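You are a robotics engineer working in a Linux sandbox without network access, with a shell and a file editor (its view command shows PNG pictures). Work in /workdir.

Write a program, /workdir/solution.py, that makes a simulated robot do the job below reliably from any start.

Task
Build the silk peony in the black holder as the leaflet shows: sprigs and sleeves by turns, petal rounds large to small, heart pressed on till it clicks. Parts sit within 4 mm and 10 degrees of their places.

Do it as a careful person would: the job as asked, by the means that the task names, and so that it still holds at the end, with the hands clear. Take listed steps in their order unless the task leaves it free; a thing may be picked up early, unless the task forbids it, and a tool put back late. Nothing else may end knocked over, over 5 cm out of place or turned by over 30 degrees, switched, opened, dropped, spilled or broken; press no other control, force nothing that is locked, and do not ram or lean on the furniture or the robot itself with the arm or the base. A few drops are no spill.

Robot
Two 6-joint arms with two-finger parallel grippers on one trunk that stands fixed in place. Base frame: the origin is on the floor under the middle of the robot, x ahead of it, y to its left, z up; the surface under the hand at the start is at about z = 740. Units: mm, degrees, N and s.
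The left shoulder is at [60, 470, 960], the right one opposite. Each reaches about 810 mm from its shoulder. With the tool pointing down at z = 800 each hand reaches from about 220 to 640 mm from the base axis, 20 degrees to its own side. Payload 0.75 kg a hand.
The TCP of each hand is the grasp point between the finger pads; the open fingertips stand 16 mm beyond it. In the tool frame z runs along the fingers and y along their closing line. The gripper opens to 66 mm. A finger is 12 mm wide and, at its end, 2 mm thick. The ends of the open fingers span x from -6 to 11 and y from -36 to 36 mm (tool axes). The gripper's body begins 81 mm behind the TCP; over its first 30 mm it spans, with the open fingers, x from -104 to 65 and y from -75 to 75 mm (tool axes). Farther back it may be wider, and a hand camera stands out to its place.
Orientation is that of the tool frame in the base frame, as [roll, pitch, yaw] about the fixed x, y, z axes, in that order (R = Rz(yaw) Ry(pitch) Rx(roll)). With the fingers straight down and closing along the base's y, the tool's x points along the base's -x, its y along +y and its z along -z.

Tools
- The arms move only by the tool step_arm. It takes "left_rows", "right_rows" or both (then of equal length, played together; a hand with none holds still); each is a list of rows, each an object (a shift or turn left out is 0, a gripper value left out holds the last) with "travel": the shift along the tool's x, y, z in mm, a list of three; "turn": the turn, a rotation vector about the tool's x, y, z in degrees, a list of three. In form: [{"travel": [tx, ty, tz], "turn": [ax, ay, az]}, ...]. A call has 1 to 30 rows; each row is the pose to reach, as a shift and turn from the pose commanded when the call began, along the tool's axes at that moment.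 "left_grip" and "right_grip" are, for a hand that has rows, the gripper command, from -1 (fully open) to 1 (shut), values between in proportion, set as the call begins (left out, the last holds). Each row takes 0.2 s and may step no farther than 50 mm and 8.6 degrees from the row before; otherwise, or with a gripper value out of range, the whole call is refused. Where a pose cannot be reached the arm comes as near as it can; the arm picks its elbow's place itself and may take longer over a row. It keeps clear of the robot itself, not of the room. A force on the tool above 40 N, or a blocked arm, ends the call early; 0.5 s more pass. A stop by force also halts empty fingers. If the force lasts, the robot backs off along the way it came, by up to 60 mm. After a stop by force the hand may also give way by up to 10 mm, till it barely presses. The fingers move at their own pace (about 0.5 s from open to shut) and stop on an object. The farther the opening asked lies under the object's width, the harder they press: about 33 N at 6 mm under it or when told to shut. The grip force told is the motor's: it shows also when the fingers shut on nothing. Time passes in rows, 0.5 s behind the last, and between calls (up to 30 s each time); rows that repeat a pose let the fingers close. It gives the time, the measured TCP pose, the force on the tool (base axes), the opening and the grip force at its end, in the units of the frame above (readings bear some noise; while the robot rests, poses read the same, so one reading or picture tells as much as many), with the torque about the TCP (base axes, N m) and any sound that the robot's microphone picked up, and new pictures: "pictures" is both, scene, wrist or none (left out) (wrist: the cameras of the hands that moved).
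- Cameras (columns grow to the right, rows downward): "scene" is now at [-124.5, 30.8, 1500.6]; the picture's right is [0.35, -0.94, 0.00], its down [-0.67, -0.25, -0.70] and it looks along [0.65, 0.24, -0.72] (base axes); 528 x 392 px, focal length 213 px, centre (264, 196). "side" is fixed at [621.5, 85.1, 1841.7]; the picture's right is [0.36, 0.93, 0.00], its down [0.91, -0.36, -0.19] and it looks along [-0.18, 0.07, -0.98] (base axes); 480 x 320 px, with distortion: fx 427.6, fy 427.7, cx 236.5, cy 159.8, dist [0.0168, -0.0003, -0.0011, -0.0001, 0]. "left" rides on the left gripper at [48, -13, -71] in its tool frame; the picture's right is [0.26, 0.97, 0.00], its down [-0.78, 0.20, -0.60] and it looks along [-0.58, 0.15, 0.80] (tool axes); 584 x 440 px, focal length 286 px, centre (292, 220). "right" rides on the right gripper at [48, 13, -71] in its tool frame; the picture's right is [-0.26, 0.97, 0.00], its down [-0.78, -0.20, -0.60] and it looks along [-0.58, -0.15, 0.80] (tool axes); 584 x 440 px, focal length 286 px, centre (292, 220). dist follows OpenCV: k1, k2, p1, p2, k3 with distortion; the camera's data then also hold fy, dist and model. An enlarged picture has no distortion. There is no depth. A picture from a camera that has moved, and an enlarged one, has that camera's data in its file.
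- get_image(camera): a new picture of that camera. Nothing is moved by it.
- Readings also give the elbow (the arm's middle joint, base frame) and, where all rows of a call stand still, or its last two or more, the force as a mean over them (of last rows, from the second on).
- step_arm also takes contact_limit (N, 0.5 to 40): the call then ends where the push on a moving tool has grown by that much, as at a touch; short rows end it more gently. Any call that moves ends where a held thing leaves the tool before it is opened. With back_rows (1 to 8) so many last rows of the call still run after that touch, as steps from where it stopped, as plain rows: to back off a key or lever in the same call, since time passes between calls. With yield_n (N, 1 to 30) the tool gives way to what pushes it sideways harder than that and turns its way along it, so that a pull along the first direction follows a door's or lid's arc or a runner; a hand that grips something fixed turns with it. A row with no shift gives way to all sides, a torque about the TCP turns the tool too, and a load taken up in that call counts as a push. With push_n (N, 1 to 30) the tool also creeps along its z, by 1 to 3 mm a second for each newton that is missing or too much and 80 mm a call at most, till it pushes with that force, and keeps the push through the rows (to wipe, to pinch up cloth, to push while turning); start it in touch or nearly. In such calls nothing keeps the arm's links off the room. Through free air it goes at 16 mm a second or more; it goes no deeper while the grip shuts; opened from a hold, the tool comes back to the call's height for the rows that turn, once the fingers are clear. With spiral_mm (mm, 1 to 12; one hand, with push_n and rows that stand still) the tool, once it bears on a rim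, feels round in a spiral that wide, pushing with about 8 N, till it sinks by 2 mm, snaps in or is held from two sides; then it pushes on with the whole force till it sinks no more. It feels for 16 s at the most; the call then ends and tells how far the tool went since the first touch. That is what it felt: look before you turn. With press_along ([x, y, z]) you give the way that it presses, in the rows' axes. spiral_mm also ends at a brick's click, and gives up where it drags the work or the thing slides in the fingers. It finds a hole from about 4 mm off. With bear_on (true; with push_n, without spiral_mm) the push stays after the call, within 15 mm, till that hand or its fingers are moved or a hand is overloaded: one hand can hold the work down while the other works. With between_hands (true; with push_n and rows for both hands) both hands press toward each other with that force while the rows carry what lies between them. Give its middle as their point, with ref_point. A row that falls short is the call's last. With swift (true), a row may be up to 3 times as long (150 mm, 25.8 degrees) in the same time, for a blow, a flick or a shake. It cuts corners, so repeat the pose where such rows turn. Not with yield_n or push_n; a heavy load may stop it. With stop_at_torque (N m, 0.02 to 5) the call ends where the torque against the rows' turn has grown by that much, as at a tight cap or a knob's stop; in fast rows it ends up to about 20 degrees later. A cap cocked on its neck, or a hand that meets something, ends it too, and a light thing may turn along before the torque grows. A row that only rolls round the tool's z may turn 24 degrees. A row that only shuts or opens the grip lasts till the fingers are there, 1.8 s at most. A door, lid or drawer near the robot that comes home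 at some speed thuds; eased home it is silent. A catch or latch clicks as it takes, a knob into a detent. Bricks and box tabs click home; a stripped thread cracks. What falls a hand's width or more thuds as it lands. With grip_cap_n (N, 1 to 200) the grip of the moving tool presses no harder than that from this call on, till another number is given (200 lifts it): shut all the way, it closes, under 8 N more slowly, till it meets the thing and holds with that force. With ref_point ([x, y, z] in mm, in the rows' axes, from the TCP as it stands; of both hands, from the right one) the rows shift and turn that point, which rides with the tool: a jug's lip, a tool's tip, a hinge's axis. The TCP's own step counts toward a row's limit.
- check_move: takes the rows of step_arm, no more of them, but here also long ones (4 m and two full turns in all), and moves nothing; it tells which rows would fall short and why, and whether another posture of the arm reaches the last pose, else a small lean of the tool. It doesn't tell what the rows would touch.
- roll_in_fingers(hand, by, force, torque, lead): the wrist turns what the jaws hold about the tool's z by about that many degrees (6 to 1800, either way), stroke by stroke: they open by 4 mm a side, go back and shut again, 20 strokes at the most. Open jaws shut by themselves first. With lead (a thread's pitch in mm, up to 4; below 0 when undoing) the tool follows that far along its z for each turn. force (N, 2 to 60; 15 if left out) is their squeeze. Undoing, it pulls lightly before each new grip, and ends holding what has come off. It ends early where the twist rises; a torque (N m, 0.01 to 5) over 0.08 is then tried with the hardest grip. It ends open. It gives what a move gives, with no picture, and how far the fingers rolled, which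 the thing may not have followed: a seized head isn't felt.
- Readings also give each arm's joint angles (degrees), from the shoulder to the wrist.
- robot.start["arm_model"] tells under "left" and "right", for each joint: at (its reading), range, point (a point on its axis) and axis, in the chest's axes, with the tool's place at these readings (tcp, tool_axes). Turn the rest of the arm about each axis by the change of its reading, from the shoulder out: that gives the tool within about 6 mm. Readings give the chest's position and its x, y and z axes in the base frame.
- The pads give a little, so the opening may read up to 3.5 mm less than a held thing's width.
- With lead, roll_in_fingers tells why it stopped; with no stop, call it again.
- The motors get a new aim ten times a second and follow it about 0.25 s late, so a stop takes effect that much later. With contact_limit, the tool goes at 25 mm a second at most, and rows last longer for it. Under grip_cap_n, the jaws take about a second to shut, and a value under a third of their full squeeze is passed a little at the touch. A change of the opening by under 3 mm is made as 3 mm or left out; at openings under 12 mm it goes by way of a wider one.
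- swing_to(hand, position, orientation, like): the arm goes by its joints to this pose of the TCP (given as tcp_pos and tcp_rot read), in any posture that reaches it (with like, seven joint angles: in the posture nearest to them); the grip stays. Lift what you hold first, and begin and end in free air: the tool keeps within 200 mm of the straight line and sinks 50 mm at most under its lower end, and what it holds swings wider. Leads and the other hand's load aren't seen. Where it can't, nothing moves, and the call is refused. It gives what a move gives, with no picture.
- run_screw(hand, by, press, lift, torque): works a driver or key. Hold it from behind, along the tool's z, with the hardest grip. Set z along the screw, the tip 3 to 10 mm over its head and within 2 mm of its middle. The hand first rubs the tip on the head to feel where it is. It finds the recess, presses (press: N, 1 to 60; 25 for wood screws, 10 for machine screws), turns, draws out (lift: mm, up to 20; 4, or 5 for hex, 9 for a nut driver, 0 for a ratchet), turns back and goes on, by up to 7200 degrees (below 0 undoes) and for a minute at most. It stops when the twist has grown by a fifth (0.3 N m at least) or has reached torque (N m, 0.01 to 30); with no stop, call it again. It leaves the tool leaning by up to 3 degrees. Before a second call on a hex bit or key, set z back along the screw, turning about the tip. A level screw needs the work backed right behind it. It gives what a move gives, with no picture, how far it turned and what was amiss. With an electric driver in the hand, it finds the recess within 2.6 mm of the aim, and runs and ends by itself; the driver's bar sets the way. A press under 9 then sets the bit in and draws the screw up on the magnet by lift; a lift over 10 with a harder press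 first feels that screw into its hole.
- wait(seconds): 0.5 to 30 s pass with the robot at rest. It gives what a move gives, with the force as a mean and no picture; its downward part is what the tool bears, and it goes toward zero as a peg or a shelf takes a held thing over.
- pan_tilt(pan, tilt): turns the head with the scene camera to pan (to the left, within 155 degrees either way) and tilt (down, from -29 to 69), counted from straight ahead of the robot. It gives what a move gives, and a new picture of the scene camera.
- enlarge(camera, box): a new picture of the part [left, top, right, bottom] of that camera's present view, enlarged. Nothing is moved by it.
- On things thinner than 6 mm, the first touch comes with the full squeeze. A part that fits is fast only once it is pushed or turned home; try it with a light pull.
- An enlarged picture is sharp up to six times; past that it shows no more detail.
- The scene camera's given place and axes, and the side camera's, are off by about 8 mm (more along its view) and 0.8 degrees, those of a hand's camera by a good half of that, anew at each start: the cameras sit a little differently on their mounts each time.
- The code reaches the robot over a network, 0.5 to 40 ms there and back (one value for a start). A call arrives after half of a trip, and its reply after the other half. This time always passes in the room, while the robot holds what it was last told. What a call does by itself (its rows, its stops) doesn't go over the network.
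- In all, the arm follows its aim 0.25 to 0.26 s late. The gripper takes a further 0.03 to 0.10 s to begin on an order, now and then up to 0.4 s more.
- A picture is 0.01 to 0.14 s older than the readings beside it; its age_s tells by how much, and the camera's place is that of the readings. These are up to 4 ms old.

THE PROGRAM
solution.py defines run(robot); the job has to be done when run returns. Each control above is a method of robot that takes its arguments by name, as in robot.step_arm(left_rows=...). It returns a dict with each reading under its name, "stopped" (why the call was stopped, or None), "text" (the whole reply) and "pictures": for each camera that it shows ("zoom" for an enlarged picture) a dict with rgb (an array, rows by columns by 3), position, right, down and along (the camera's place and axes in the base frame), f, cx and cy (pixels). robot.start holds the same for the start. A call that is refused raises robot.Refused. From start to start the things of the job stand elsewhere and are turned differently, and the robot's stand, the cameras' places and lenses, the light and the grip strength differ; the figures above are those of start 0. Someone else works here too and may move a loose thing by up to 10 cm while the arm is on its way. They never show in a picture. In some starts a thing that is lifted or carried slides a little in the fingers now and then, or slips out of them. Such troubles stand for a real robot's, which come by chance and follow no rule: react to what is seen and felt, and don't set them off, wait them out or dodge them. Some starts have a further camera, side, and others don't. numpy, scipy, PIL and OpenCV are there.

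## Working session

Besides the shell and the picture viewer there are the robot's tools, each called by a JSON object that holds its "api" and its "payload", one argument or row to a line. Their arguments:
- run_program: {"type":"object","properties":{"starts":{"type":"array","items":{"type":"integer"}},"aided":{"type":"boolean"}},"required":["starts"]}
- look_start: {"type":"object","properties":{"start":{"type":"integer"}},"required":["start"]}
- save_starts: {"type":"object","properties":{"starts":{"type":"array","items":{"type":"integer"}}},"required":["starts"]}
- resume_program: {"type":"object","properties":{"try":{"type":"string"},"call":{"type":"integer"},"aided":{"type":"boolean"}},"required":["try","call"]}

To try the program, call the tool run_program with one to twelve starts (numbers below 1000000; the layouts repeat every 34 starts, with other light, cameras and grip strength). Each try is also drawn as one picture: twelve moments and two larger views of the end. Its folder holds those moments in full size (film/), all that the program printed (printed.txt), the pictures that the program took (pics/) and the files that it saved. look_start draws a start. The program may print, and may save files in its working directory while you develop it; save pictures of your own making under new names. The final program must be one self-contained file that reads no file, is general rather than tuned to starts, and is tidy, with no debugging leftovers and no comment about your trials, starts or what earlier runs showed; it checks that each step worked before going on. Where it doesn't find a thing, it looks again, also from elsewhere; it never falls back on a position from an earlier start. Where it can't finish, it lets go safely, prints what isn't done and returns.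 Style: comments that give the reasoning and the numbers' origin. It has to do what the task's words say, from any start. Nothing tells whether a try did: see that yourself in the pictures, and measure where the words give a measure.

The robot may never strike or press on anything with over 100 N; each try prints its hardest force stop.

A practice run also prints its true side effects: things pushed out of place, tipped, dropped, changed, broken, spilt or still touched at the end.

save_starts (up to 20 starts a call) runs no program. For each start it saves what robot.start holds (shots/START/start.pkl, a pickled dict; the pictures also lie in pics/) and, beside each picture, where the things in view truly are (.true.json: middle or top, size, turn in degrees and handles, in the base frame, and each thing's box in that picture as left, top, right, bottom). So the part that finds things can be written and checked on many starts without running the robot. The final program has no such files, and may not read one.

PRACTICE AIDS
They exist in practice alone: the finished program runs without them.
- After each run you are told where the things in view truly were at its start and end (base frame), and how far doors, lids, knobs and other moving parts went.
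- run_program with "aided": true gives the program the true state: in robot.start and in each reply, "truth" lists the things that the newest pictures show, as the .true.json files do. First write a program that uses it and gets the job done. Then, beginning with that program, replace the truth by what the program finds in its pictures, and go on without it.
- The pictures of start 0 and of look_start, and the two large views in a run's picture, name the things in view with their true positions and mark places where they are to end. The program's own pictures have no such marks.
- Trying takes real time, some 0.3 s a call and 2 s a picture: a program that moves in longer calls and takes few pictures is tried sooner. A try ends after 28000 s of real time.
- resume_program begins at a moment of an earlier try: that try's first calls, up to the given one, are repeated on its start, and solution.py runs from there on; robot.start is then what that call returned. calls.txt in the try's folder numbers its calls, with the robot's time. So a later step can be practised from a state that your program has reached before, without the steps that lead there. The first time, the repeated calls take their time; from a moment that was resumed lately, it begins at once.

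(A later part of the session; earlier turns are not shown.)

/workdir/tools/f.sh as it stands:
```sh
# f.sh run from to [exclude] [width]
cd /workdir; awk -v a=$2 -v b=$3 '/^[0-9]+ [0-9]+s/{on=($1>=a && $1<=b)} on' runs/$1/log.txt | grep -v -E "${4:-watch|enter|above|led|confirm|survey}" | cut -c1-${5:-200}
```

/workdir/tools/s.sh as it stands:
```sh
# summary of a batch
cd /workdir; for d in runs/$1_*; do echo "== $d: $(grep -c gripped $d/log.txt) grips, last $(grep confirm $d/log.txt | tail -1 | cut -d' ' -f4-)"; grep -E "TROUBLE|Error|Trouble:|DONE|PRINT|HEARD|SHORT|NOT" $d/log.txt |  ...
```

{"api": "run_program", "payload": {
  "starts": [247,250,257,261,264,265,272,273,274,275,276,277]
}}

```text
start 247: the program ran to its end; ended at 1593 s after 1172 calls; force stops 0; side effects: none; picture: runs/077_start247/film.png
truly, at the start (base frame, mm): stem holder middle [550.0, 174.0, 760.0], turned 42.0 degrees; flower stem middle [343.0, 249.0, 757.0], turned 174.0 degrees; leaf sprig middle [445.0, -167.0, 746.0], turned 94.0 degrees; stem sleeve middle [337.0, 78.0, 745.0], turned -132.0 degrees; leaf sprig middle [509.0, -131.0, 746.0], turned -92.0 degrees; stem sleeve middle [322.0, -77.0, 751.0], turned -125.0 degrees; leaf sprig middle [624.0, -148.0, 746.0], turned 76.0 degrees; stem sleeve middle [375.0, -167.0, 759.0], turned -139.0 degrees; calyx middle [570.0, -83.0, 746.0], turned 94.0 degrees; petal round middle [776.0, 532.0, 747.0], turned 151.0 degrees; petal round middle [468.0, 388.0, 751.0], turned -78.0 degrees; petal round middle [497.0, 546.0, 754.0], turned -43.0 degrees; petal round middle [617.0, 358.0, 754.0], turned 44.0 degrees; petal round middle [627.0, 40.0, 753.0], turned 10.0 degrees; petal round middle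 [450.0, 49.0, 752.0], turned 64.0 degrees; petal round middle [534.0, 0.0, 750.0], turned -96.0 degrees
truly, at the end (base frame, mm): stem holder middle [550.0, 174.0, 760.0], turned 42.0 degrees; flower stem middle [550.0, 174.0, 868.0], turned -71.0 degrees; leaf sprig middle [551.0, 173.0, 818.0], turned 131.0 degrees; stem sleeve middle [550.0, 173.0, 832.0], turned 144.0 degrees; leaf sprig middle [550.0, 173.0, 849.0], turned 7.0 degrees; stem sleeve middle [550.0, 174.0, 863.0], turned -97.0 degrees; leaf sprig middle [551.0, 173.0, 879.0], turned 67.0 degrees; stem sleeve middle [551.0, 174.0, 893.0], turned -102.0 degrees; calyx middle [551.0, 174.0, 910.0], turned 125.0 degrees; petal round middle [550.0, 174.0, 923.0], turned 90.0 degrees; petal round middle [550.0, 173.0, 935.0], turned -97.0 degrees; petal round middle [550.0, 173.0, 945.0], turned -97.0 degrees; petal round middle [550.0, 174.0, 953.0], turned 26.0 degrees; petal round middle [550.0, 174.0, 959.0], turned -58.0 degrees; petal round middle [550.0, 174.0, 965.0], turned 67.0 degrees; petal round middle [551.0, 174.0, 971.0], turned -109.0 degrees

start 250: the program ran to its end; ended at 1686 s after 1262 calls; force stops 0; side effects: none; picture: runs/077_start250/film.png
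truly, at the start (base frame, mm): stem holder middle [432.0, 153.0, 760.0], turned -110.0 degrees; flower stem middle [297.0, 242.0, 757.0], turned -176.0 degrees; leaf sprig middle [393.0, -145.0, 746.0], turned -90.0 degrees; stem sleeve middle [281.0, 32.0, 745.0], turned -90.0 degrees; leaf sprig middle [459.0, -144.0, 746.0], turned -103.0 degrees; stem sleeve middle [268.0, -128.0, 751.0], turned -96.0 degrees; leaf sprig middle [536.0, -131.0, 746.0], turned -81.0 degrees; stem sleeve middle [406.0, -37.0, 751.0], turned 62.0 degrees; calyx middle [427.0, -274.0, 746.0], turned -155.0 degrees; petal round middle [651.0, 478.0, 747.0], turned -158.0 degrees; petal round middle [394.0, 351.0, 751.0], turned 0.0 degrees; petal round middle [406.0, 497.0, 754.0], turned 79.0 degrees; petal round middle [566.0, 300.0, 754.0], turned -70.0 degrees; petal round middle [588.0, 6.0, 753.0], turned -102.0 degrees; petal round middle [394.0, 21.0, 752.0], turned 170.0 degrees; petal round middle [486.0, 28.0, 750.0], turned 159.0 degrees
truly, at the end (base frame, mm): stem holder middle [432.0, 153.0, 760.0], turned -110.0 degrees; flower stem middle [432.0, 153.0, 868.0], turned -20.0 degrees; leaf sprig middle [432.0, 153.0, 818.0], turned 150.0 degrees; stem sleeve middle [432.0, 154.0, 832.0], turned -168.0 degrees; leaf sprig middle [433.0, 153.0, 849.0], turned -123.0 degrees; stem sleeve middle [432.0, 153.0, 893.0], turned -51.0 degrees; leaf sprig middle [432.0, 153.0, 879.0], turned -74.0 degrees; stem sleeve middle [433.0, 153.0, 863.0], turned 126.0 degrees; calyx middle [433.0, 153.0, 910.0], turned -108.0 degrees; petal round middle [432.0, 154.0, 923.0], turned 161.0 degrees; petal round middle [432.0, 153.0, 935.0], turned 10.0 degrees; petal round middle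 [432.0, 153.0, 945.0], turned 64.0 degrees; petal round middle [432.0, 154.0, 953.0], turned -93.0 degrees; petal round middle [432.0, 154.0, 959.0], turned -127.0 degrees; petal round middle [432.0, 154.0, 965.0], turned 104.0 degrees; petal round middle [432.0, 153.0, 971.0], turned 142.0 degrees

start 257: the program ran to its end; ended at 1782 s after 1362 calls; force stops 0; side effects: none; picture: runs/077_start257/film.png
truly, at the start (base frame, mm): stem holder middle [411.0, 140.0, 760.0], turned 101.0 degrees; flower stem middle [308.0, 264.0, 757.0], turned 179.0 degrees; leaf sprig middle [409.0, -158.0, 746.0], turned -90.0 degrees; stem sleeve middle [271.0, 146.0, 751.0], turned -22.0 degrees; leaf sprig middle [464.0, -156.0, 746.0], turned -96.0 degrees; stem sleeve middle [314.0, -50.0, 759.0], turned -90.0 degrees; leaf sprig middle [527.0, -124.0, 746.0], turned -85.0 degrees; stem sleeve middle [356.0, -204.0, 751.0], turned 167.0 degrees; calyx middle [592.0, 95.0, 746.0], turned -76.0 degrees; petal round middle [650.0, 431.0, 747.0], turned -99.0 degrees; petal round middle [443.0, 335.0, 751.0], turned -39.0 degrees; petal round middle [351.0, 506.0, 754.0], turned -8.0 degrees; petal round middle [582.0, 282.0, 754.0], turned 3.0 degrees; petal round middle [589.0, 8.0, 753.0], turned -3.0 degrees; petal round middle [393.0, 0.0, 752.0], turned 127.0 degrees; petal round middle [494.0, 37.0, 750.0], turned 67.0 degrees
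truly, at the end (base frame, mm): stem holder middle [411.0, 140.0, 760.0], turned 101.0 degrees; flower stem middle [411.0, 140.0, 868.0], turned -98.0 degrees; leaf sprig middle [412.0, 140.0, 818.0], turned -94.0 degrees; stem sleeve middle [412.0, 140.0, 832.0], turned 3.0 degrees; leaf sprig middle [411.0, 139.0, 849.0], turned -14.0 degrees; stem sleeve middle [411.0, 140.0, 863.0], turned -67.0 degrees; leaf sprig middle [411.0, 140.0, 879.0], turned -166.0 degrees; stem sleeve middle [412.0, 139.0, 893.0], turned 81.0 degrees; calyx middle [411.0, 139.0, 910.0], turned -57.0 degrees; petal round middle [412.0, 139.0, 923.0], turned -141.0 degrees; petal round middle [411.0, 139.0, 935.0], turned -65.0 degrees; petal round middle [411.0, 139.0, 945.0], turned -18.0 degrees; petal round middle [411.0, 139.0, 953.0], turned -144.0 degrees; petal round middle [412.0, 139.0, 959.0], turned 69.0 degrees; petal round middle [412.0, 139.0, 965.0], turned 65.0 degrees; petal round middle [412.0, 139.0, 971.0], turned 62.0 degrees

start 261: the program ran to its end; ended at 1564 s after 1140 calls; force stops 0; side effects: none; picture: runs/077_start261/film.png
truly, at the start (base frame, mm): stem holder middle [505.0, 105.0, 760.0], turned -100.0 degrees; flower stem middle [326.0, 201.0, 757.0], turned -179.0 degrees; leaf sprig middle [376.0, -182.0, 746.0], turned -96.0 degrees; stem sleeve middle [418.0, 81.0, 751.0], turned -54.0 degrees; leaf sprig middle [473.0, -124.0, 746.0], turned -90.0 degrees; stem sleeve middle [326.0, 61.0, 751.0], turned 1.0 degrees; leaf sprig middle [600.0, -145.0, 746.0], turned -64.0 degrees; stem sleeve middle [337.0, -328.0, 751.0], turned -154.0 degrees; calyx middle [405.0, -103.0, 746.0], turned 19.0 degrees; petal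 round middle [612.0, 434.0, 747.0], turned -128.0 degrees; petal round middle [440.0, 260.0, 751.0], turned -89.0 degrees; petal round middle [427.0, 413.0, 754.0], turned 146.0 degrees; petal round middle [609.0, 231.0, 754.0], turned -95.0 degrees; petal round middle [591.0, -20.0, 753.0], turned -173.0 degrees; petal round middle [390.0, 23.0, 752.0], turned 172.0 degrees; petal round middle [498.0, -3.0, 750.0], turned 79.0 degrees
truly, at the end (base frame, mm): stem holder middle [505.0, 105.0, 760.0], turned -100.0 degrees; flower stem middle [505.0, 105.0, 868.0], turned -77.0 degrees; leaf sprig middle [505.0, 105.0, 849.0], turned 156.0 degrees; stem sleeve middle [505.0, 105.0, 863.0], turned -126.0 degrees; leaf sprig middle [505.0, 105.0, 818.0], turned -60.0 degrees; stem sleeve middle [505.0, 105.0, 832.0], turned 23.0 degrees; leaf sprig middle [505.0, 105.0, 879.0], turned 30.0 degrees; stem sleeve middle [504.0, 106.0, 893.0], turned -78.0 degrees; calyx middle [505.0, 105.0, 910.0], turned 29.0 degrees; petal round middle [504.0, 105.0, 923.0], turned -153.0 degrees; petal round middle [504.0, 105.0, 935.0], turned -85.0 degrees; petal round middle [505.0, 105.0, 945.0], turned 150.0 degrees; petal round middle [504.0, 105.0, 953.0], turned -104.0 degrees; petal round middle [504.0, 105.0, 959.0], turned -120.0 degrees; petal round middle [505.0, 106.0, 965.0], turned 155.0 degrees; petal round middle [504.0, 105.0, 971.0], turned 65.0 degrees

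start 264: the program ran to its end; ended at 1602 s after 1169 calls; force stops 0; side effects: none; picture: runs/077_start264/film.png
truly, at the start (base frame, mm): stem holder middle [482.0, 143.0, 760.0], turned 142.0 degrees; flower stem middle [343.0, 214.0, 757.0], turned -176.0 degrees; leaf sprig middle [453.0, -197.0, 746.0], turned -90.0 degrees; stem sleeve middle [416.0, 37.0, 751.0], turned 164.0 degrees; leaf sprig middle [517.0, -196.0, 746.0], turned -84.0 degrees; stem sleeve middle [381.0, -126.0, 745.0], turned 98.0 degrees; leaf sprig middle [611.0, -236.0, 746.0], turned -87.0 degrees; stem sleeve middle [458.0, -306.0, 751.0], turned 13.0 degrees; calyx middle [515.0, -328.0, 746.0], turned -9.0 degrees; petal round middle [703.0, 444.0, 747.0], turned -2.0 degrees; petal round middle [455.0, 328.0, 751.0], turned -3.0 degrees; petal round middle [492.0, 463.0, 754.0], turned -74.0 degrees; petal round middle [602.0, 305.0, 754.0], turned -173.0 degrees; petal round middle [612.0, -51.0, 753.0], turned -173.0 degrees; petal round middle [440.0, -44.0, 752.0], turned -98.0 degrees; petal round middle [518.0, -27.0, 750.0], turned 62.0 degrees
truly, at the end (base frame, mm): stem holder middle [482.0, 143.0, 760.0], turned 142.0 degrees; flower stem middle [482.0, 143.0, 868.0], turned -76.0 degrees; leaf sprig middle [482.0, 143.0, 818.0], turned -40.0 degrees; stem sleeve middle [482.0, 143.0, 832.0], turned 175.0 degrees; leaf sprig middle [482.0, 143.0, 849.0], turned -168.0 degrees; stem sleeve middle [482.0, 142.0, 863.0], turned -44.0 degrees; leaf sprig middle [483.0, 142.0, 879.0], turned -107.0 degrees; stem sleeve middle [483.0, 142.0, 893.0], turned 42.0 degrees; calyx middle [483.0, 142.0, 910.0], turned 31.0 degrees;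 petal round middle [482.0, 142.0, 923.0], turned -38.0 degrees; petal round middle [482.0, 142.0, 935.0], turned -18.0 degrees; petal round middle [482.0, 142.0, 945.0], turned -109.0 degrees; petal round middle [483.0, 143.0, 953.0], turned 165.0 degrees; petal round middle [482.0, 143.0, 959.0], turned 120.0 degrees; petal round middle [483.0, 143.0, 965.0], turned -76.0 degrees; petal round middle [483.0, 143.0, 971.0], turned 15.0 degrees

start 265: the program ran to its end; ended at 1814 s after 1301 calls; force stops 0; side effects: none; picture: runs/077_start265/film.png
truly, at the start (base frame, mm): stem holder middle [415.0, 90.0, 760.0], turned -119.0 degrees; flower stem middle [289.0, 149.0, 757.0], turned 173.0 degrees; leaf sprig middle [385.0, -286.0, 746.0], turned -97.0 degrees; stem sleeve middle [415.0, -29.0, 751.0], turned 8.0 degrees; leaf sprig middle [447.0, -248.0, 746.0], turned -88.0 degrees; leaf sprig middle [504.0, -279.0, 746.0], turned -93.0 degrees; stem sleeve middle [320.0, -363.0, 751.0], turned 113.0 degrees; calyx middle [555.0, -177.0, 746.0], turned 63.0 degrees; petal round middle [664.0, 416.0, 747.0], turned -18.0 degrees; petal round middle [421.0, 241.0, 751.0], turned -88.0 degrees; petal round middle [508.0, 399.0, 754.0], turned -179.0 degrees; petal round middle [543.0, 174.0, 754.0], turned -3.0 degrees; petal round middle [555.0, 0.0, 753.0], turned 9.0 degrees; petal round middle [392.0, -116.0, 752.0], turned 67.0 degrees; petal round middle [521.0, -88.0, 750.0], turned 1.0 degrees; stamen ring middle [689.0, -251.0, 748.0], turned -61.0 degrees
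truly, at the end (base frame, mm): stem holder middle [415.0, 90.0, 760.0], turned -119.0 degrees; flower stem middle [416.0, 90.0, 868.0], turned -85.0 degrees; leaf sprig middle [416.0, 91.0, 818.0], turned -49.0 degrees; stem sleeve middle [415.0, 91.0, 863.0], turned -116.0 degrees; leaf sprig middle [416.0, 90.0, 849.0], turned -162.0 degrees; stem sleeve middle [416.0, 90.0, 832.0], turned -111.0 degrees; leaf sprig middle [415.0, 91.0, 879.0], turned -121.0 degrees; stem sleeve middle [416.0, 91.0, 893.0], turned 65.0 degrees; calyx middle [416.0, 90.0, 910.0], turned 19.0 degrees; petal round middle [415.0, 91.0, 923.0], turned -61.0 degrees; petal round middle [416.0, 91.0, 935.0], turned -109.0 degrees; petal round middle [416.0, 91.0, 945.0], turned 144.0 degrees; petal round middle [415.0, 91.0, 953.0], turned 39.0 degrees; petal round middle [416.0, 91.0, 959.0], turned 6.0 degrees; petal round middle [416.0, 90.0, 965.0], turned 82.0 degrees; petal round middle [416.0, 90.0, 971.0], turned -62.0 degrees

start 272: the program ran to its end; ended at 1639 s after 1177 calls; force stops 0; side effects: none; picture: runs/077_start272/film.png
truly, at the start (base frame, mm): stem holder middle [482.0, 182.0, 760.0], turned -54.0 degrees; flower stem middle [295.0, 288.0, 757.0], turned -175.0 degrees; leaf sprig middle [379.0, -153.0, 746.0], turned -90.0 degrees; stem sleeve middle [358.0, 137.0, 751.0], turned -123.0 degrees; leaf sprig middle [462.0, -119.0, 746.0], turned 79.0 degrees; stem sleeve middle [288.0, -22.0, 759.0], turned 35.0 degrees; leaf sprig middle [588.0, -137.0, 746.0], turned -90.0 degrees; stem sleeve middle [303.0, -277.0, 751.0], turned 98.0 degrees; calyx middle [399.0, -27.0, 746.0], turned -97.0 degrees; petal round middle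 [682.0, 514.0, 747.0], turned -161.0 degrees; petal round middle [407.0, 345.0, 751.0], turned -70.0 degrees; petal round middle [369.0, 507.0, 754.0], turned 34.0 degrees; petal round middle [569.0, 335.0, 754.0], turned -9.0 degrees; petal round middle [563.0, 24.0, 753.0], turned 1.0 degrees; petal round middle [378.0, 41.0, 752.0], turned -158.0 degrees; petal round middle [595.0, 139.0, 750.0], turned 92.0 degrees
truly, at the end (base frame, mm): stem holder middle [482.0, 182.0, 760.0], turned -54.0 degrees; flower stem middle [482.0, 182.0, 868.0], turned -73.0 degrees; leaf sprig middle [482.0, 182.0, 818.0], turned -84.0 degrees; stem sleeve middle [483.0, 182.0, 832.0], turned -108.0 degrees; leaf sprig middle [482.0, 182.0, 849.0], turned 161.0 degrees; stem sleeve middle [482.0, 182.0, 863.0], turned 69.0 degrees; leaf sprig middle [482.0, 182.0, 879.0], turned -142.0 degrees; calyx middle [482.0, 182.0, 910.0], turned -77.0 degrees; petal round middle [482.0, 182.0, 923.0], turned 166.0 degrees; petal round middle [482.0, 182.0, 935.0], turned -99.0 degrees; petal round middle [482.0, 181.0, 945.0], turned 26.0 degrees; petal round middle [483.0, 182.0, 953.0], turned -27.0 degrees; petal round middle [482.0, 182.0, 959.0], turned 19.0 degrees; petal round middle [482.0, 182.0, 965.0], turned -140.0 degrees; petal round middle [482.0, 182.0, 971.0], turned 175.0 degrees; stamen ring middle [482.0, 182.0, 976.0], turned -168.0 degrees

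start 273: the program ran to its end; ended at 1713 s after 1254 calls; force stops 0; side effects: none; picture: runs/077_start273/film.png
truly, at the start (base frame, mm): stem holder middle [510.0, 136.0, 760.0], turned -111.0 degrees; flower stem middle [344.0, 223.0, 757.0], turned 177.0 degrees; leaf sprig middle [451.0, -192.0, 746.0], turned -89.0 degrees; stem sleeve middle [413.0, 84.0, 751.0], turned -35.0 degrees; leaf sprig middle [516.0, -160.0, 746.0], turned 98.0 degrees; stem sleeve middle [451.0, -75.0, 751.0], turned 2.0 degrees; leaf sprig middle [621.0, -186.0, 746.0], turned -88.0 degrees; stem sleeve middle [395.0, -293.0, 751.0], turned -55.0 degrees; calyx middle [470.0, -295.0, 746.0], turned -174.0 degrees; petal round middle [704.0, 463.0, 747.0], turned -134.0 degrees; petal round middle [473.0, 309.0, 751.0], turned -87.0 degrees; petal round middle [516.0, 472.0, 754.0], turned -66.0 degrees; petal round middle [614.0, 268.0, 754.0], turned -10.0 degrees; petal round middle [641.0, -38.0, 753.0], turned 52.0 degrees; petal round middle [445.0, 6.0, 752.0], turned -20.0 degrees; petal round middle [527.0, 14.0, 750.0], turned 42.0 degrees
truly, at the end (base frame, mm): stem holder middle [510.0, 136.0, 760.0], turned -111.0 degrees; flower stem middle [510.0, 137.0, 868.0], turned -75.0 degrees; leaf sprig middle [510.0, 137.0, 818.0], turned -43.0 degrees; stem sleeve middle [511.0, 136.0, 832.0], turned -17.0 degrees; leaf sprig middle [510.0, 136.0, 849.0], turned 20.0 degrees; stem sleeve middle [510.0, 137.0, 863.0], turned 25.0 degrees; leaf sprig middle [511.0, 137.0, 879.0], turned -93.0 degrees; stem sleeve middle [510.0, 137.0, 893.0], turned 6.0 degrees; calyx middle [510.0, 137.0, 910.0], turned -128.0 degrees; petal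 round middle [510.0, 137.0, 923.0], turned -170.0 degrees; petal round middle [510.0, 137.0, 935.0], turned -104.0 degrees; petal round middle [510.0, 136.0, 945.0], turned -104.0 degrees; petal round middle [510.0, 137.0, 953.0], turned -14.0 degrees; petal round middle [510.0, 137.0, 959.0], turned 102.0 degrees; petal round middle [510.0, 137.0, 965.0], turned -69.0 degrees; petal round middle [511.0, 136.0, 971.0], turned 31.0 degrees

start 274: the program ran to its end; ended at 1662 s after 1174 calls; force stops 0; side effects: none; picture: runs/077_start274/film.png
truly, at the start (base frame, mm): stem holder middle [520.0, 38.0, 760.0], turned 12.0 degrees; flower stem middle [299.0, 177.0, 757.0], turned -175.0 degrees; leaf sprig middle [395.0, -233.0, 746.0], turned -104.0 degrees; stem sleeve middle [289.0, -112.0, 759.0], turned 36.0 degrees; leaf sprig middle [464.0, -257.0, 746.0], turned -94.0 degrees; stem sleeve middle [330.0, -140.0, 745.0], turned 90.0 degrees; leaf sprig middle [530.0, -244.0, 746.0], turned -94.0 degrees; stem sleeve middle [322.0, -356.0, 751.0], turned 168.0 degrees; calyx middle [601.0, -247.0, 746.0], turned 167.0 degrees; petal round middle [637.0, 402.0, 747.0], turned -135.0 degrees; petal round middle [414.0, 229.0, 751.0], turned -62.0 degrees; petal round middle [399.0, 401.0, 754.0], turned 23.0 degrees; petal round middle [554.0, 214.0, 754.0], turned -7.0 degrees; petal round middle [571.0, -114.0, 753.0], turned 10.0 degrees; petal round middle [403.0, 17.0, 752.0], turned -49.0 degrees; petal round middle [450.0, -78.0, 750.0], turned 127.0 degrees
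truly, at the end (base frame, mm): stem holder middle [520.0, 38.0, 760.0], turned 12.0 degrees; flower stem middle [520.0, 38.0, 868.0], turned -81.0 degrees; leaf sprig middle [520.0, 38.0, 818.0], turned -43.0 degrees; stem sleeve middle [520.0, 39.0, 832.0], turned 66.0 degrees; leaf sprig middle [520.0, 39.0, 849.0], turned 16.0 degrees; stem sleeve middle [520.0, 39.0, 863.0], turned -51.0 degrees; leaf sprig middle [521.0, 38.0, 879.0], turned -106.0 degrees; stem sleeve middle [519.0, 39.0, 893.0], turned -70.0 degrees; calyx middle [520.0, 38.0, 910.0], turned -111.0 degrees; petal round middle [520.0, 38.0, 923.0], turned -170.0 degrees; petal round middle [520.0, 39.0, 935.0], turned -41.0 degrees; petal round middle [520.0, 39.0, 945.0], turned 7.0 degrees; petal round middle [520.0, 38.0, 953.0], turned -23.0 degrees; petal round middle [519.0, 39.0, 959.0], turned 73.0 degrees; petal round middle [520.0, 38.0, 965.0], turned -55.0 degrees; petal round middle [520.0, 38.0, 971.0], turned 173.0 degrees

start 275: the program ran to its end; ended at 1610 s after 1151 calls; force stops 0; side effects: none; picture: runs/077_start275/film.png
truly, at the start (base frame, mm): stem holder middle [418.0, 118.0, 760.0], turned -52.0 degrees; flower stem middle [296.0, 196.0, 757.0], turned 179.0 degrees; leaf sprig middle [389.0, -217.0, 746.0], turned -98.0 degrees; stem sleeve middle [306.0, 37.0, 751.0], turned -178.0 degrees; leaf sprig middle [461.0, -199.0, 746.0], turned -91.0 degrees; stem sleeve middle [344.0, -110.0, 745.0], turned 97.0 degrees; leaf sprig middle [608.0, -135.0, 746.0], turned -76.0 degrees; stem sleeve middle [272.0, -200.0, 751.0], turned 63.0 degrees; calyx middle [527.0, -138.0, 746.0], turned 25.0 degrees; petal round middle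 [640.0, 450.0, 747.0], turned -13.0 degrees; petal round middle [414.0, 275.0, 751.0], turned -69.0 degrees; petal round middle [483.0, 428.0, 754.0], turned -6.0 degrees; petal round middle [569.0, 282.0, 754.0], turned -22.0 degrees; petal round middle [563.0, 161.0, 753.0], turned 121.0 degrees; petal round middle [387.0, -30.0, 752.0], turned 49.0 degrees; petal round middle [546.0, -1.0, 750.0], turned 46.0 degrees
truly, at the end (base frame, mm): stem holder middle [418.0, 118.0, 760.0], turned -52.0 degrees; flower stem middle [418.0, 117.0, 868.0], turned -85.0 degrees; leaf sprig middle [418.0, 117.0, 818.0], turned 157.0 degrees; stem sleeve middle [419.0, 117.0, 863.0], turned 129.0 degrees; leaf sprig middle [419.0, 117.0, 849.0], turned -137.0 degrees; stem sleeve middle [418.0, 118.0, 893.0], turned 127.0 degrees; leaf sprig middle [419.0, 118.0, 879.0], turned -74.0 degrees; stem sleeve middle [418.0, 117.0, 832.0], turned 108.0 degrees; calyx middle [418.0, 117.0, 910.0], turned 54.0 degrees; petal round middle [418.0, 118.0, 923.0], turned -59.0 degrees; petal round middle [418.0, 118.0, 935.0], turned -85.0 degrees; petal round middle [418.0, 117.0, 945.0], turned -46.0 degrees; petal round middle [418.0, 118.0, 953.0], turned -47.0 degrees; petal round middle [417.0, 117.0, 959.0], turned -176.0 degrees; petal round middle [418.0, 117.0, 965.0], turned -7.0 degrees; petal round middle [418.0, 117.0, 971.0], turned 14.0 degrees

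start 276: the program ran to its end; ended at 1730 s after 1228 calls; force stops 0; side effects: none; picture: runs/077_start276/film.png
truly, at the start (base frame, mm): stem holder middle [424.0, 68.0, 760.0], turned 2.0 degrees; flower stem middle [297.0, 224.0, 757.0], turned 177.0 degrees; leaf sprig middle [386.0, -178.0, 746.0], turned -93.0 degrees; stem sleeve middle [320.0, 81.0, 751.0], turned 27.0 degrees; leaf sprig middle [456.0, -165.0, 746.0], turned -102.0 degrees; stem sleeve middle [264.0, -45.0, 751.0], turned 112.0 degrees; leaf sprig middle [564.0, -180.0, 746.0], turned -120.0 degrees; stem sleeve middle [343.0, -292.0, 751.0], turned 167.0 degrees; calyx middle [515.0, -287.0, 746.0], turned 101.0 degrees; petal round middle [541.0, 423.0, 747.0], turned 75.0 degrees; petal round middle [440.0, 230.0, 751.0], turned -157.0 degrees; petal round middle [351.0, 449.0, 754.0], turned 124.0 degrees; petal round middle [604.0, 208.0, 754.0], turned 1.0 degrees; petal round middle [572.0, -31.0, 753.0], turned -76.0 degrees; petal round middle [393.0, -40.0, 752.0], turned 35.0 degrees; petal round middle [537.0, 59.0, 750.0], turned 43.0 degrees
truly, at the end (base frame, mm): stem holder middle [423.0, 68.0, 760.0], turned 1.0 degrees; flower stem middle [423.0, 68.0, 868.0], turned -86.0 degrees; leaf sprig middle [424.0, 69.0, 818.0], turned -85.0 degrees; stem sleeve middle [423.0, 68.0, 863.0], turned 108.0 degrees; leaf sprig middle [423.0, 68.0, 849.0], turned 144.0 degrees; leaf sprig middle [423.0, 68.0, 879.0], turned -141.0 degrees; stem sleeve middle [423.0, 68.0, 893.0], turned 156.0 degrees; calyx middle [423.0, 68.0, 910.0], turned 57.0 degrees; petal round middle [423.0, 69.0, 923.0], turned 32.0 degrees; petal round middle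 [423.0, 68.0, 935.0], turned -171.0 degrees; petal round middle [423.0, 68.0, 945.0], turned 123.0 degrees; petal round middle [423.0, 68.0, 953.0], turned -22.0 degrees; petal round middle [423.0, 69.0, 959.0], turned -60.0 degrees; petal round middle [423.0, 68.0, 965.0], turned 96.0 degrees; petal round middle [423.0, 68.0, 971.0], turned 30.0 degrees; stamen ring middle [423.0, 68.0, 976.0], turned -23.0 degrees

start 277: the program ran to its end; ended at 1252 s after 1003 calls; force stops 0; side effects: none; picture: runs/077_start277/film.png
truly, at the start (base frame, mm): stem holder middle [493.0, 100.0, 760.0], turned 69.0 degrees; flower stem middle [302.0, 209.0, 757.0], turned 179.0 degrees; leaf sprig middle [394.0, -190.0, 746.0], turned -90.0 degrees; stem sleeve middle [325.0, 62.0, 751.0], turned 164.0 degrees; leaf sprig middle [450.0, -192.0, 746.0], turned -94.0 degrees; stem sleeve middle [284.0, -46.0, 751.0], turned -44.0 degrees; leaf sprig middle [594.0, -199.0, 746.0], turned -70.0 degrees; stem sleeve middle [274.0, -251.0, 751.0], turned -12.0 degrees; calyx middle [419.0, -311.0, 746.0], turned -42.0 degrees; petal round middle [713.0, 428.0, 747.0], turned 82.0 degrees; petal round middle [428.0, 322.0, 751.0], turned -49.0 degrees; petal round middle [446.0, 511.0, 754.0], turned 47.0 degrees; petal round middle [590.0, 253.0, 754.0], turned -70.0 degrees; petal round middle [577.0, -48.0, 753.0], turned -75.0 degrees; petal round middle [399.0, -36.0, 752.0], turned -4.0 degrees; petal round middle [471.0, -62.0, 750.0], turned 115.0 degrees
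truly, at the end (base frame, mm): stem holder middle [493.0, 100.0, 760.0], turned 69.0 degrees; flower stem middle [493.0, 100.0, 868.0], turned -79.0 degrees; leaf sprig middle [494.0, 100.0, 818.0], turned -38.0 degrees; stem sleeve middle [493.0, 100.0, 832.0], turned 176.0 degrees; leaf sprig middle [494.0, 100.0, 849.0], turned -160.0 degrees; stem sleeve middle [493.0, 100.0, 863.0], turned -2.0 degrees; leaf sprig middle [493.0, 100.0, 879.0], turned 91.0 degrees; stem sleeve middle [493.0, 101.0, 893.0], turned -24.0 degrees; calyx middle [493.0, 100.0, 910.0], turned 15.0 degrees; petal round middle [493.0, 100.0, 923.0], turned 71.0 degrees; petal round middle [586.0, 255.0, 765.0], turned -36.0 degrees; petal round middle [446.0, 511.0, 754.0], turned 47.0 degrees; petal round middle [584.0, 252.0, 754.0], turned -108.0 degrees; petal round middle [577.0, -48.0, 753.0], turned -75.0 degrees; petal round middle [399.0, -36.0, 752.0], turned -4.0 degrees; petal round middle [471.0, -62.0, 750.0], turned 115.0 degrees
```

```bash
cd /workdir; sh tools/s.sh 077 8 170
```

```text
== runs/077_start247: 24 grips, last ('heart', 0) 18.0
226 324s HEARD ['heard: thud']
410 572s TROUBLE the sleeve did not go in
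1166 1580s HEARD ['heard: snap']
1172 1593s PRINT The peony is built, and its heart has clicked home.
== runs/077_start250: 26 grips, last ('heart', 0) 19.0
670 918s HEARD ['heard: thud']
670 918s SHORT 17 []
670 918s TROUBLE the left arm stopped short: stopped in row 8 (left hand): the held thing left the tool; the commanded pose is now the measured one
934 1245s TROUBLE the underside of the 70 mm petal round is not in sight
959 1280s TROUBLE the underside of the 70 mm petal round is not in sight
1256 1674s HEARD ['heard: snap']
1262 1686s PRINT The peony is built, and its heart has clicked home.
== runs/077_start257: 27 grips, last ('heart', 0) 19.5
147 213s TROUBLE the 70 mm petal round is not where it was, or stands on its head
616 858s TROUBLE the sleeve did not go in
1078 1472s TROUBLE the stamen cannot be reached
1183 1594s TROUBLE the heart did not go in
1271 1683s TROUBLE the heart did not click
1356 1769s HEARD ['heard: snap']
1362 1782s PRINT The peony is built, and its heart has clicked home.
== runs/077_start261: 23 grips, last ('heart', 0) 19.0
1134 1551s HEARD ['heard: snap']
1140 1564s PRINT The peony is built, and its heart has clicked home.
== runs/077_start264: 25 grips, last ('heart', 0) 19.0
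1163 1590s HEARD ['heard: snap']
1169 1602s PRINT The peony is built, and its heart has clicked home.
== runs/077_start265: 30 grips, last ('heart', 0) 19.0
197 331s TROUBLE the sprig is not where it was, or stands on its head
292 444s HEARD ['heard: thud']
413 610s HEARD ['heard: thud']
1295 1802s HEARD ['heard: snap']
1301 1814s PRINT The peony is built, and its heart has clicked home.
== runs/077_start272: 27 grips, last ('heart', 0) 19.0
81 131s TROUBLE the 42 mm petal round was not gripped
298 431s HEARD ['heard: thud']
1171 1626s HEARD ['heard: snap']
1177 1639s PRINT The peony is built, and its heart has clicked home.
== runs/077_start273: 26 grips, last ('heart', 0) 19.5
211 318s HEARD ['heard: thud']
398 575s TROUBLE the sleeve did not go in
1248 1700s HEARD ['heard: snap']
1254 1713s PRINT The peony is built, and its heart has clicked home.
== runs/077_start274: 26 grips, last ('heart', 0) 19.0
194 285s HEARD ['heard: thud']
245 358s HEARD ['heard: thud']
1168 1649s HEARD ['heard: snap']
1174 1662s PRINT The peony is built, and its heart has clicked home.
== runs/077_start275: 25 grips, last ('heart', 0) 19.5
233 362s HEARD ['heard: thud']
411 603s TROUBLE the sleeve did not go in
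1145 1597s HEARD ['heard: snap']
1151 1610s PRINT The peony is built, and its heart has clicked home.
== runs/077_start276: 29 grips, last ('heart', 0) 19.0
285 439s HEARD ['heard: thud']
1222 1717s HEARD ['heard: snap']
1228 1730s PRINT The peony is built, and its heart has clicked home.
== runs/077_start277: 20 grips, last ('round', 122) 13.0
835 1106s TROUBLE the 112 mm petal round is not where it was, or stands on its head
856 1125s TROUBLE the 112 mm petal round is not where it was, or stands on its head
877 1144s TROUBLE the 112 mm petal round is not where it was, or stands on its head
898 1161s TROUBLE the 112 mm petal round is not where it was, or stands on its head
919 1180s TROUBLE the 112 mm petal round is not where it was, or stands on its head
953 1212s TROUBLE the 112 mm petal round was not gripped
987 1244s TROUBLE the 112 mm petal round was not gripped
1003 1252s PRINT Not finished: the 112 mm petal round was not gripped. Still to go on: 112 mm petal round, 98 mm petal round, 84 mm petal round, 70 mm petal round, 56 mm 
```

```bash
cd /workdir; sh tools/f.sh 077_start277 745 1003 'travel|watching|enter' 260 | head -70
```

```text
746 1023s survey [('42 mm petal round', [465.0, -65.0, 747.0]), ('56 mm petal round', [393.0, -38.0, 747.0]), ('98 mm petal round', [446.0, 507.0, 747.0]), ('70 mm petal round', [571.0, -53.0, 747.0]), ('112 mm petal round', [626.0, 252.0, 747.0]), ('stamen', 
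751 1032s TROUBLE the 112 mm petal round is not where it was, or stands on its head
758 1041s confirm ('calyx', 0) 12.5
759 1041s confirm ('round', 122) 13.0
767 1041s survey [('42 mm petal round', [465.0, -65.0, 747.0]), ('98 mm petal round', [446.0, 507.0, 747.0]), ('56 mm petal round', [393.0, -39.0, 747.0]), ('70 mm petal round', [571.0, -53.0, 747.0]), ('112 mm petal round', [626.0, 252.0, 747.0]), ('stamen', 
772 1051s TROUBLE the 112 mm petal round is not where it was, or stands on its head
779 1060s confirm ('calyx', 0) 12.0
780 1060s confirm ('round', 122) 13.0
788 1060s survey [('42 mm petal round', [465.0, -65.0, 747.0]), ('98 mm petal round', [446.0, 507.0, 747.0]), ('56 mm petal round', [393.0, -39.0, 747.0]), ('70 mm petal round', [571.0, -53.0, 747.0]), ('112 mm petal round', [626.0, 252.0, 747.0]), ('stamen', 
793 1070s TROUBLE the 112 mm petal round is not where it was, or stands on its head
800 1078s confirm ('calyx', 0) 12.0
801 1078s confirm ('round', 122) 13.0
809 1078s survey [('42 mm petal round', [465.0, -65.0, 747.0]), ('56 mm petal round', [393.0, -39.0, 747.0]), ('98 mm petal round', [446.0, 507.0, 747.0]), ('70 mm petal round', [571.0, -53.0, 747.0]), ('112 mm petal round', [626.0, 252.0, 747.0]), ('stamen', 
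814 1088s TROUBLE the 112 mm petal round is not where it was, or stands on its head
821 1097s confirm ('calyx', 0) 12.0
822 1097s confirm ('round', 122) 13.0
830 1097s survey [('42 mm petal round', [465.0, -65.0, 747.0]), ('98 mm petal round', [446.0, 507.0, 747.0]), ('56 mm petal round', [393.0, -39.0, 747.0]), ('70 mm petal round', [571.0, -53.0, 747.0]), ('112 mm petal round', [626.0, 252.0, 747.0]), ('stamen', 
835 1106s TROUBLE the 112 mm petal round is not where it was, or stands on its head
842 1116s confirm ('calyx', 0) 12.0
843 1116s confirm ('round', 122) 13.0
851 1116s survey [('42 mm petal round', [465.0, -65.0, 747.0]), ('98 mm petal round', [446.0, 507.0, 747.0]), ('56 mm petal round', [393.0, -39.0, 747.0]), ('70 mm petal round', [571.0, -53.0, 747.0]), ('112 mm petal round', [626.0, 252.0, 747.0]), ('stamen', 
856 1125s TROUBLE the 112 mm petal round is not where it was, or stands on its head
863 1134s confirm ('calyx', 0) 12.0
864 1134s confirm ('round', 122) 13.0
872 1134s survey [('42 mm petal round', [465.0, -65.0, 747.0]), ('98 mm petal round', [446.0, 507.0, 747.0]), ('56 mm petal round', [393.0, -39.0, 747.0]), ('70 mm petal round', [571.0, -53.0, 747.0]), ('112 mm petal round', [626.0, 252.0, 747.0]), ('stamen', 
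877 1144s TROUBLE the 112 mm petal round is not where it was, or stands on its head
884 1152s confirm ('calyx', 0) 12.0
885 1152s confirm ('round', 122) 13.0
893 1152s survey [('42 mm petal round', [465.0, -65.0, 747.0]), ('98 mm petal round', [446.0, 507.0, 747.0]), ('56 mm petal round', [393.0, -39.0, 747.0]), ('70 mm petal round', [571.0, -53.0, 747.0]), ('112 mm petal round', [626.0, 252.0, 747.0]), ('stamen', 
898 1161s TROUBLE the 112 mm petal round is not where it was, or stands on its head
905 1171s confirm ('calyx', 0) 12.0
906 1171s confirm ('round', 122) 13.0
914 1171s survey [('42 mm petal round', [465.0, -65.0, 747.0]), ('98 mm petal round', [446.0, 507.0, 747.0]), ('56 mm petal round', [393.0, -39.0, 747.0]), ('70 mm petal round', [571.0, -53.0, 747.0]), ('112 mm petal round', [626.0, 252.0, 747.0]), ('stamen', 
919 1180s TROUBLE the 112 mm petal round is not where it was, or stands on its head
926 1189s confirm ('calyx', 0) 12.0
927 1189s confirm ('round', 122) 13.0
935 1189s survey [('42 mm petal round', [465.0, -65.0, 747.0]), ('98 mm petal round', [446.0, 507.0, 747.0]), ('56 mm petal round', [393.0, -39.0, 747.0]), ('70 mm petal round', [571.0, -53.0, 747.0]), ('112 mm petal round', [626.0, 252.0, 747.0]), ('stamen', 
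940 1198s inspect 112 mm petal round [597.04 242.65 776.36] [-28.47  -9.19  28.86] 0.10947273059382749
945 1203s inspect 112 mm petal round [597.11 242.35 776.27] [ 0.08 -0.3  -0.09] 0.04754346952413716
952 1212s down [-4.75  2.41 -6.31] [-1.01 -2.18 -0.39] [ 2.8  3.5  3.2  3.5  5.9  8.  13.1]
953 1212s gripped 112 mm petal round 0.0 -7.9450651262407455 18 [-0.35 -0.   -0.94] [11.54  0.   23.58]
953 1212s TROUBLE the 112 mm petal round was not gripped
960 1221s confirm ('calyx', 0) 12.5
961 1221s confirm ('round', 122) 13.0
969 1221s survey [('42 mm petal round', [465.0, -65.0, 747.0]), ('98 mm petal round', [446.0, 507.0, 747.0]), ('56 mm petal round', [393.0, -39.0, 747.0]), ('70 mm petal round', [571.0, -53.0, 747.0]), ('112 mm petal round', [618.0, 255.0, 747.0]), ('stamen', 
974 1230s inspect 112 mm petal round [588.6  246.57 777.51] [-28.9   -8.27  30.01] 0.19064185843460021
979 1235s inspect 112 mm petal round [589.35 246.13 776.4 ] [ 0.75 -0.45 -1.1 ] 0.06384815765245819
986 1243s down [-4.91  2.68 -6.25] [-0.89 -2.1  -0.37] [ 2.8  4.   3.5  3.1  5.5  8.1 14. ]
987 1244s gripped 112 mm petal round 0.0 -7.9126255629953945 18 [-0.35 -0.   -0.94] [11.6   0.   23.39]
987 1244s TROUBLE the 112 mm petal round was not gripped
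994 1252s confirm ('calyx', 0) 12.5
995 1252s confirm ('round', 122) 13.0
1003 1252s survey [('42 mm petal round', [465.0, -65.0, 747.0]), ('98 mm petal round', [446.0, 507.0, 747.0]), ('56 mm petal round', [393.0, -39.0, 747.0]), ('70 mm petal round', [571.0, -53.0, 747.0]), ('112 mm petal round', [613.0, 260.0, 747.0]), ('stamen',
1003 1252s PRINT Not finished: the 112 mm petal round was not gripped. Still to go on: 112 mm petal round, 98 mm petal round, 84 mm petal round, 70 mm petal round, 56 mm petal round, 42 mm petal round, stamen, heart
```

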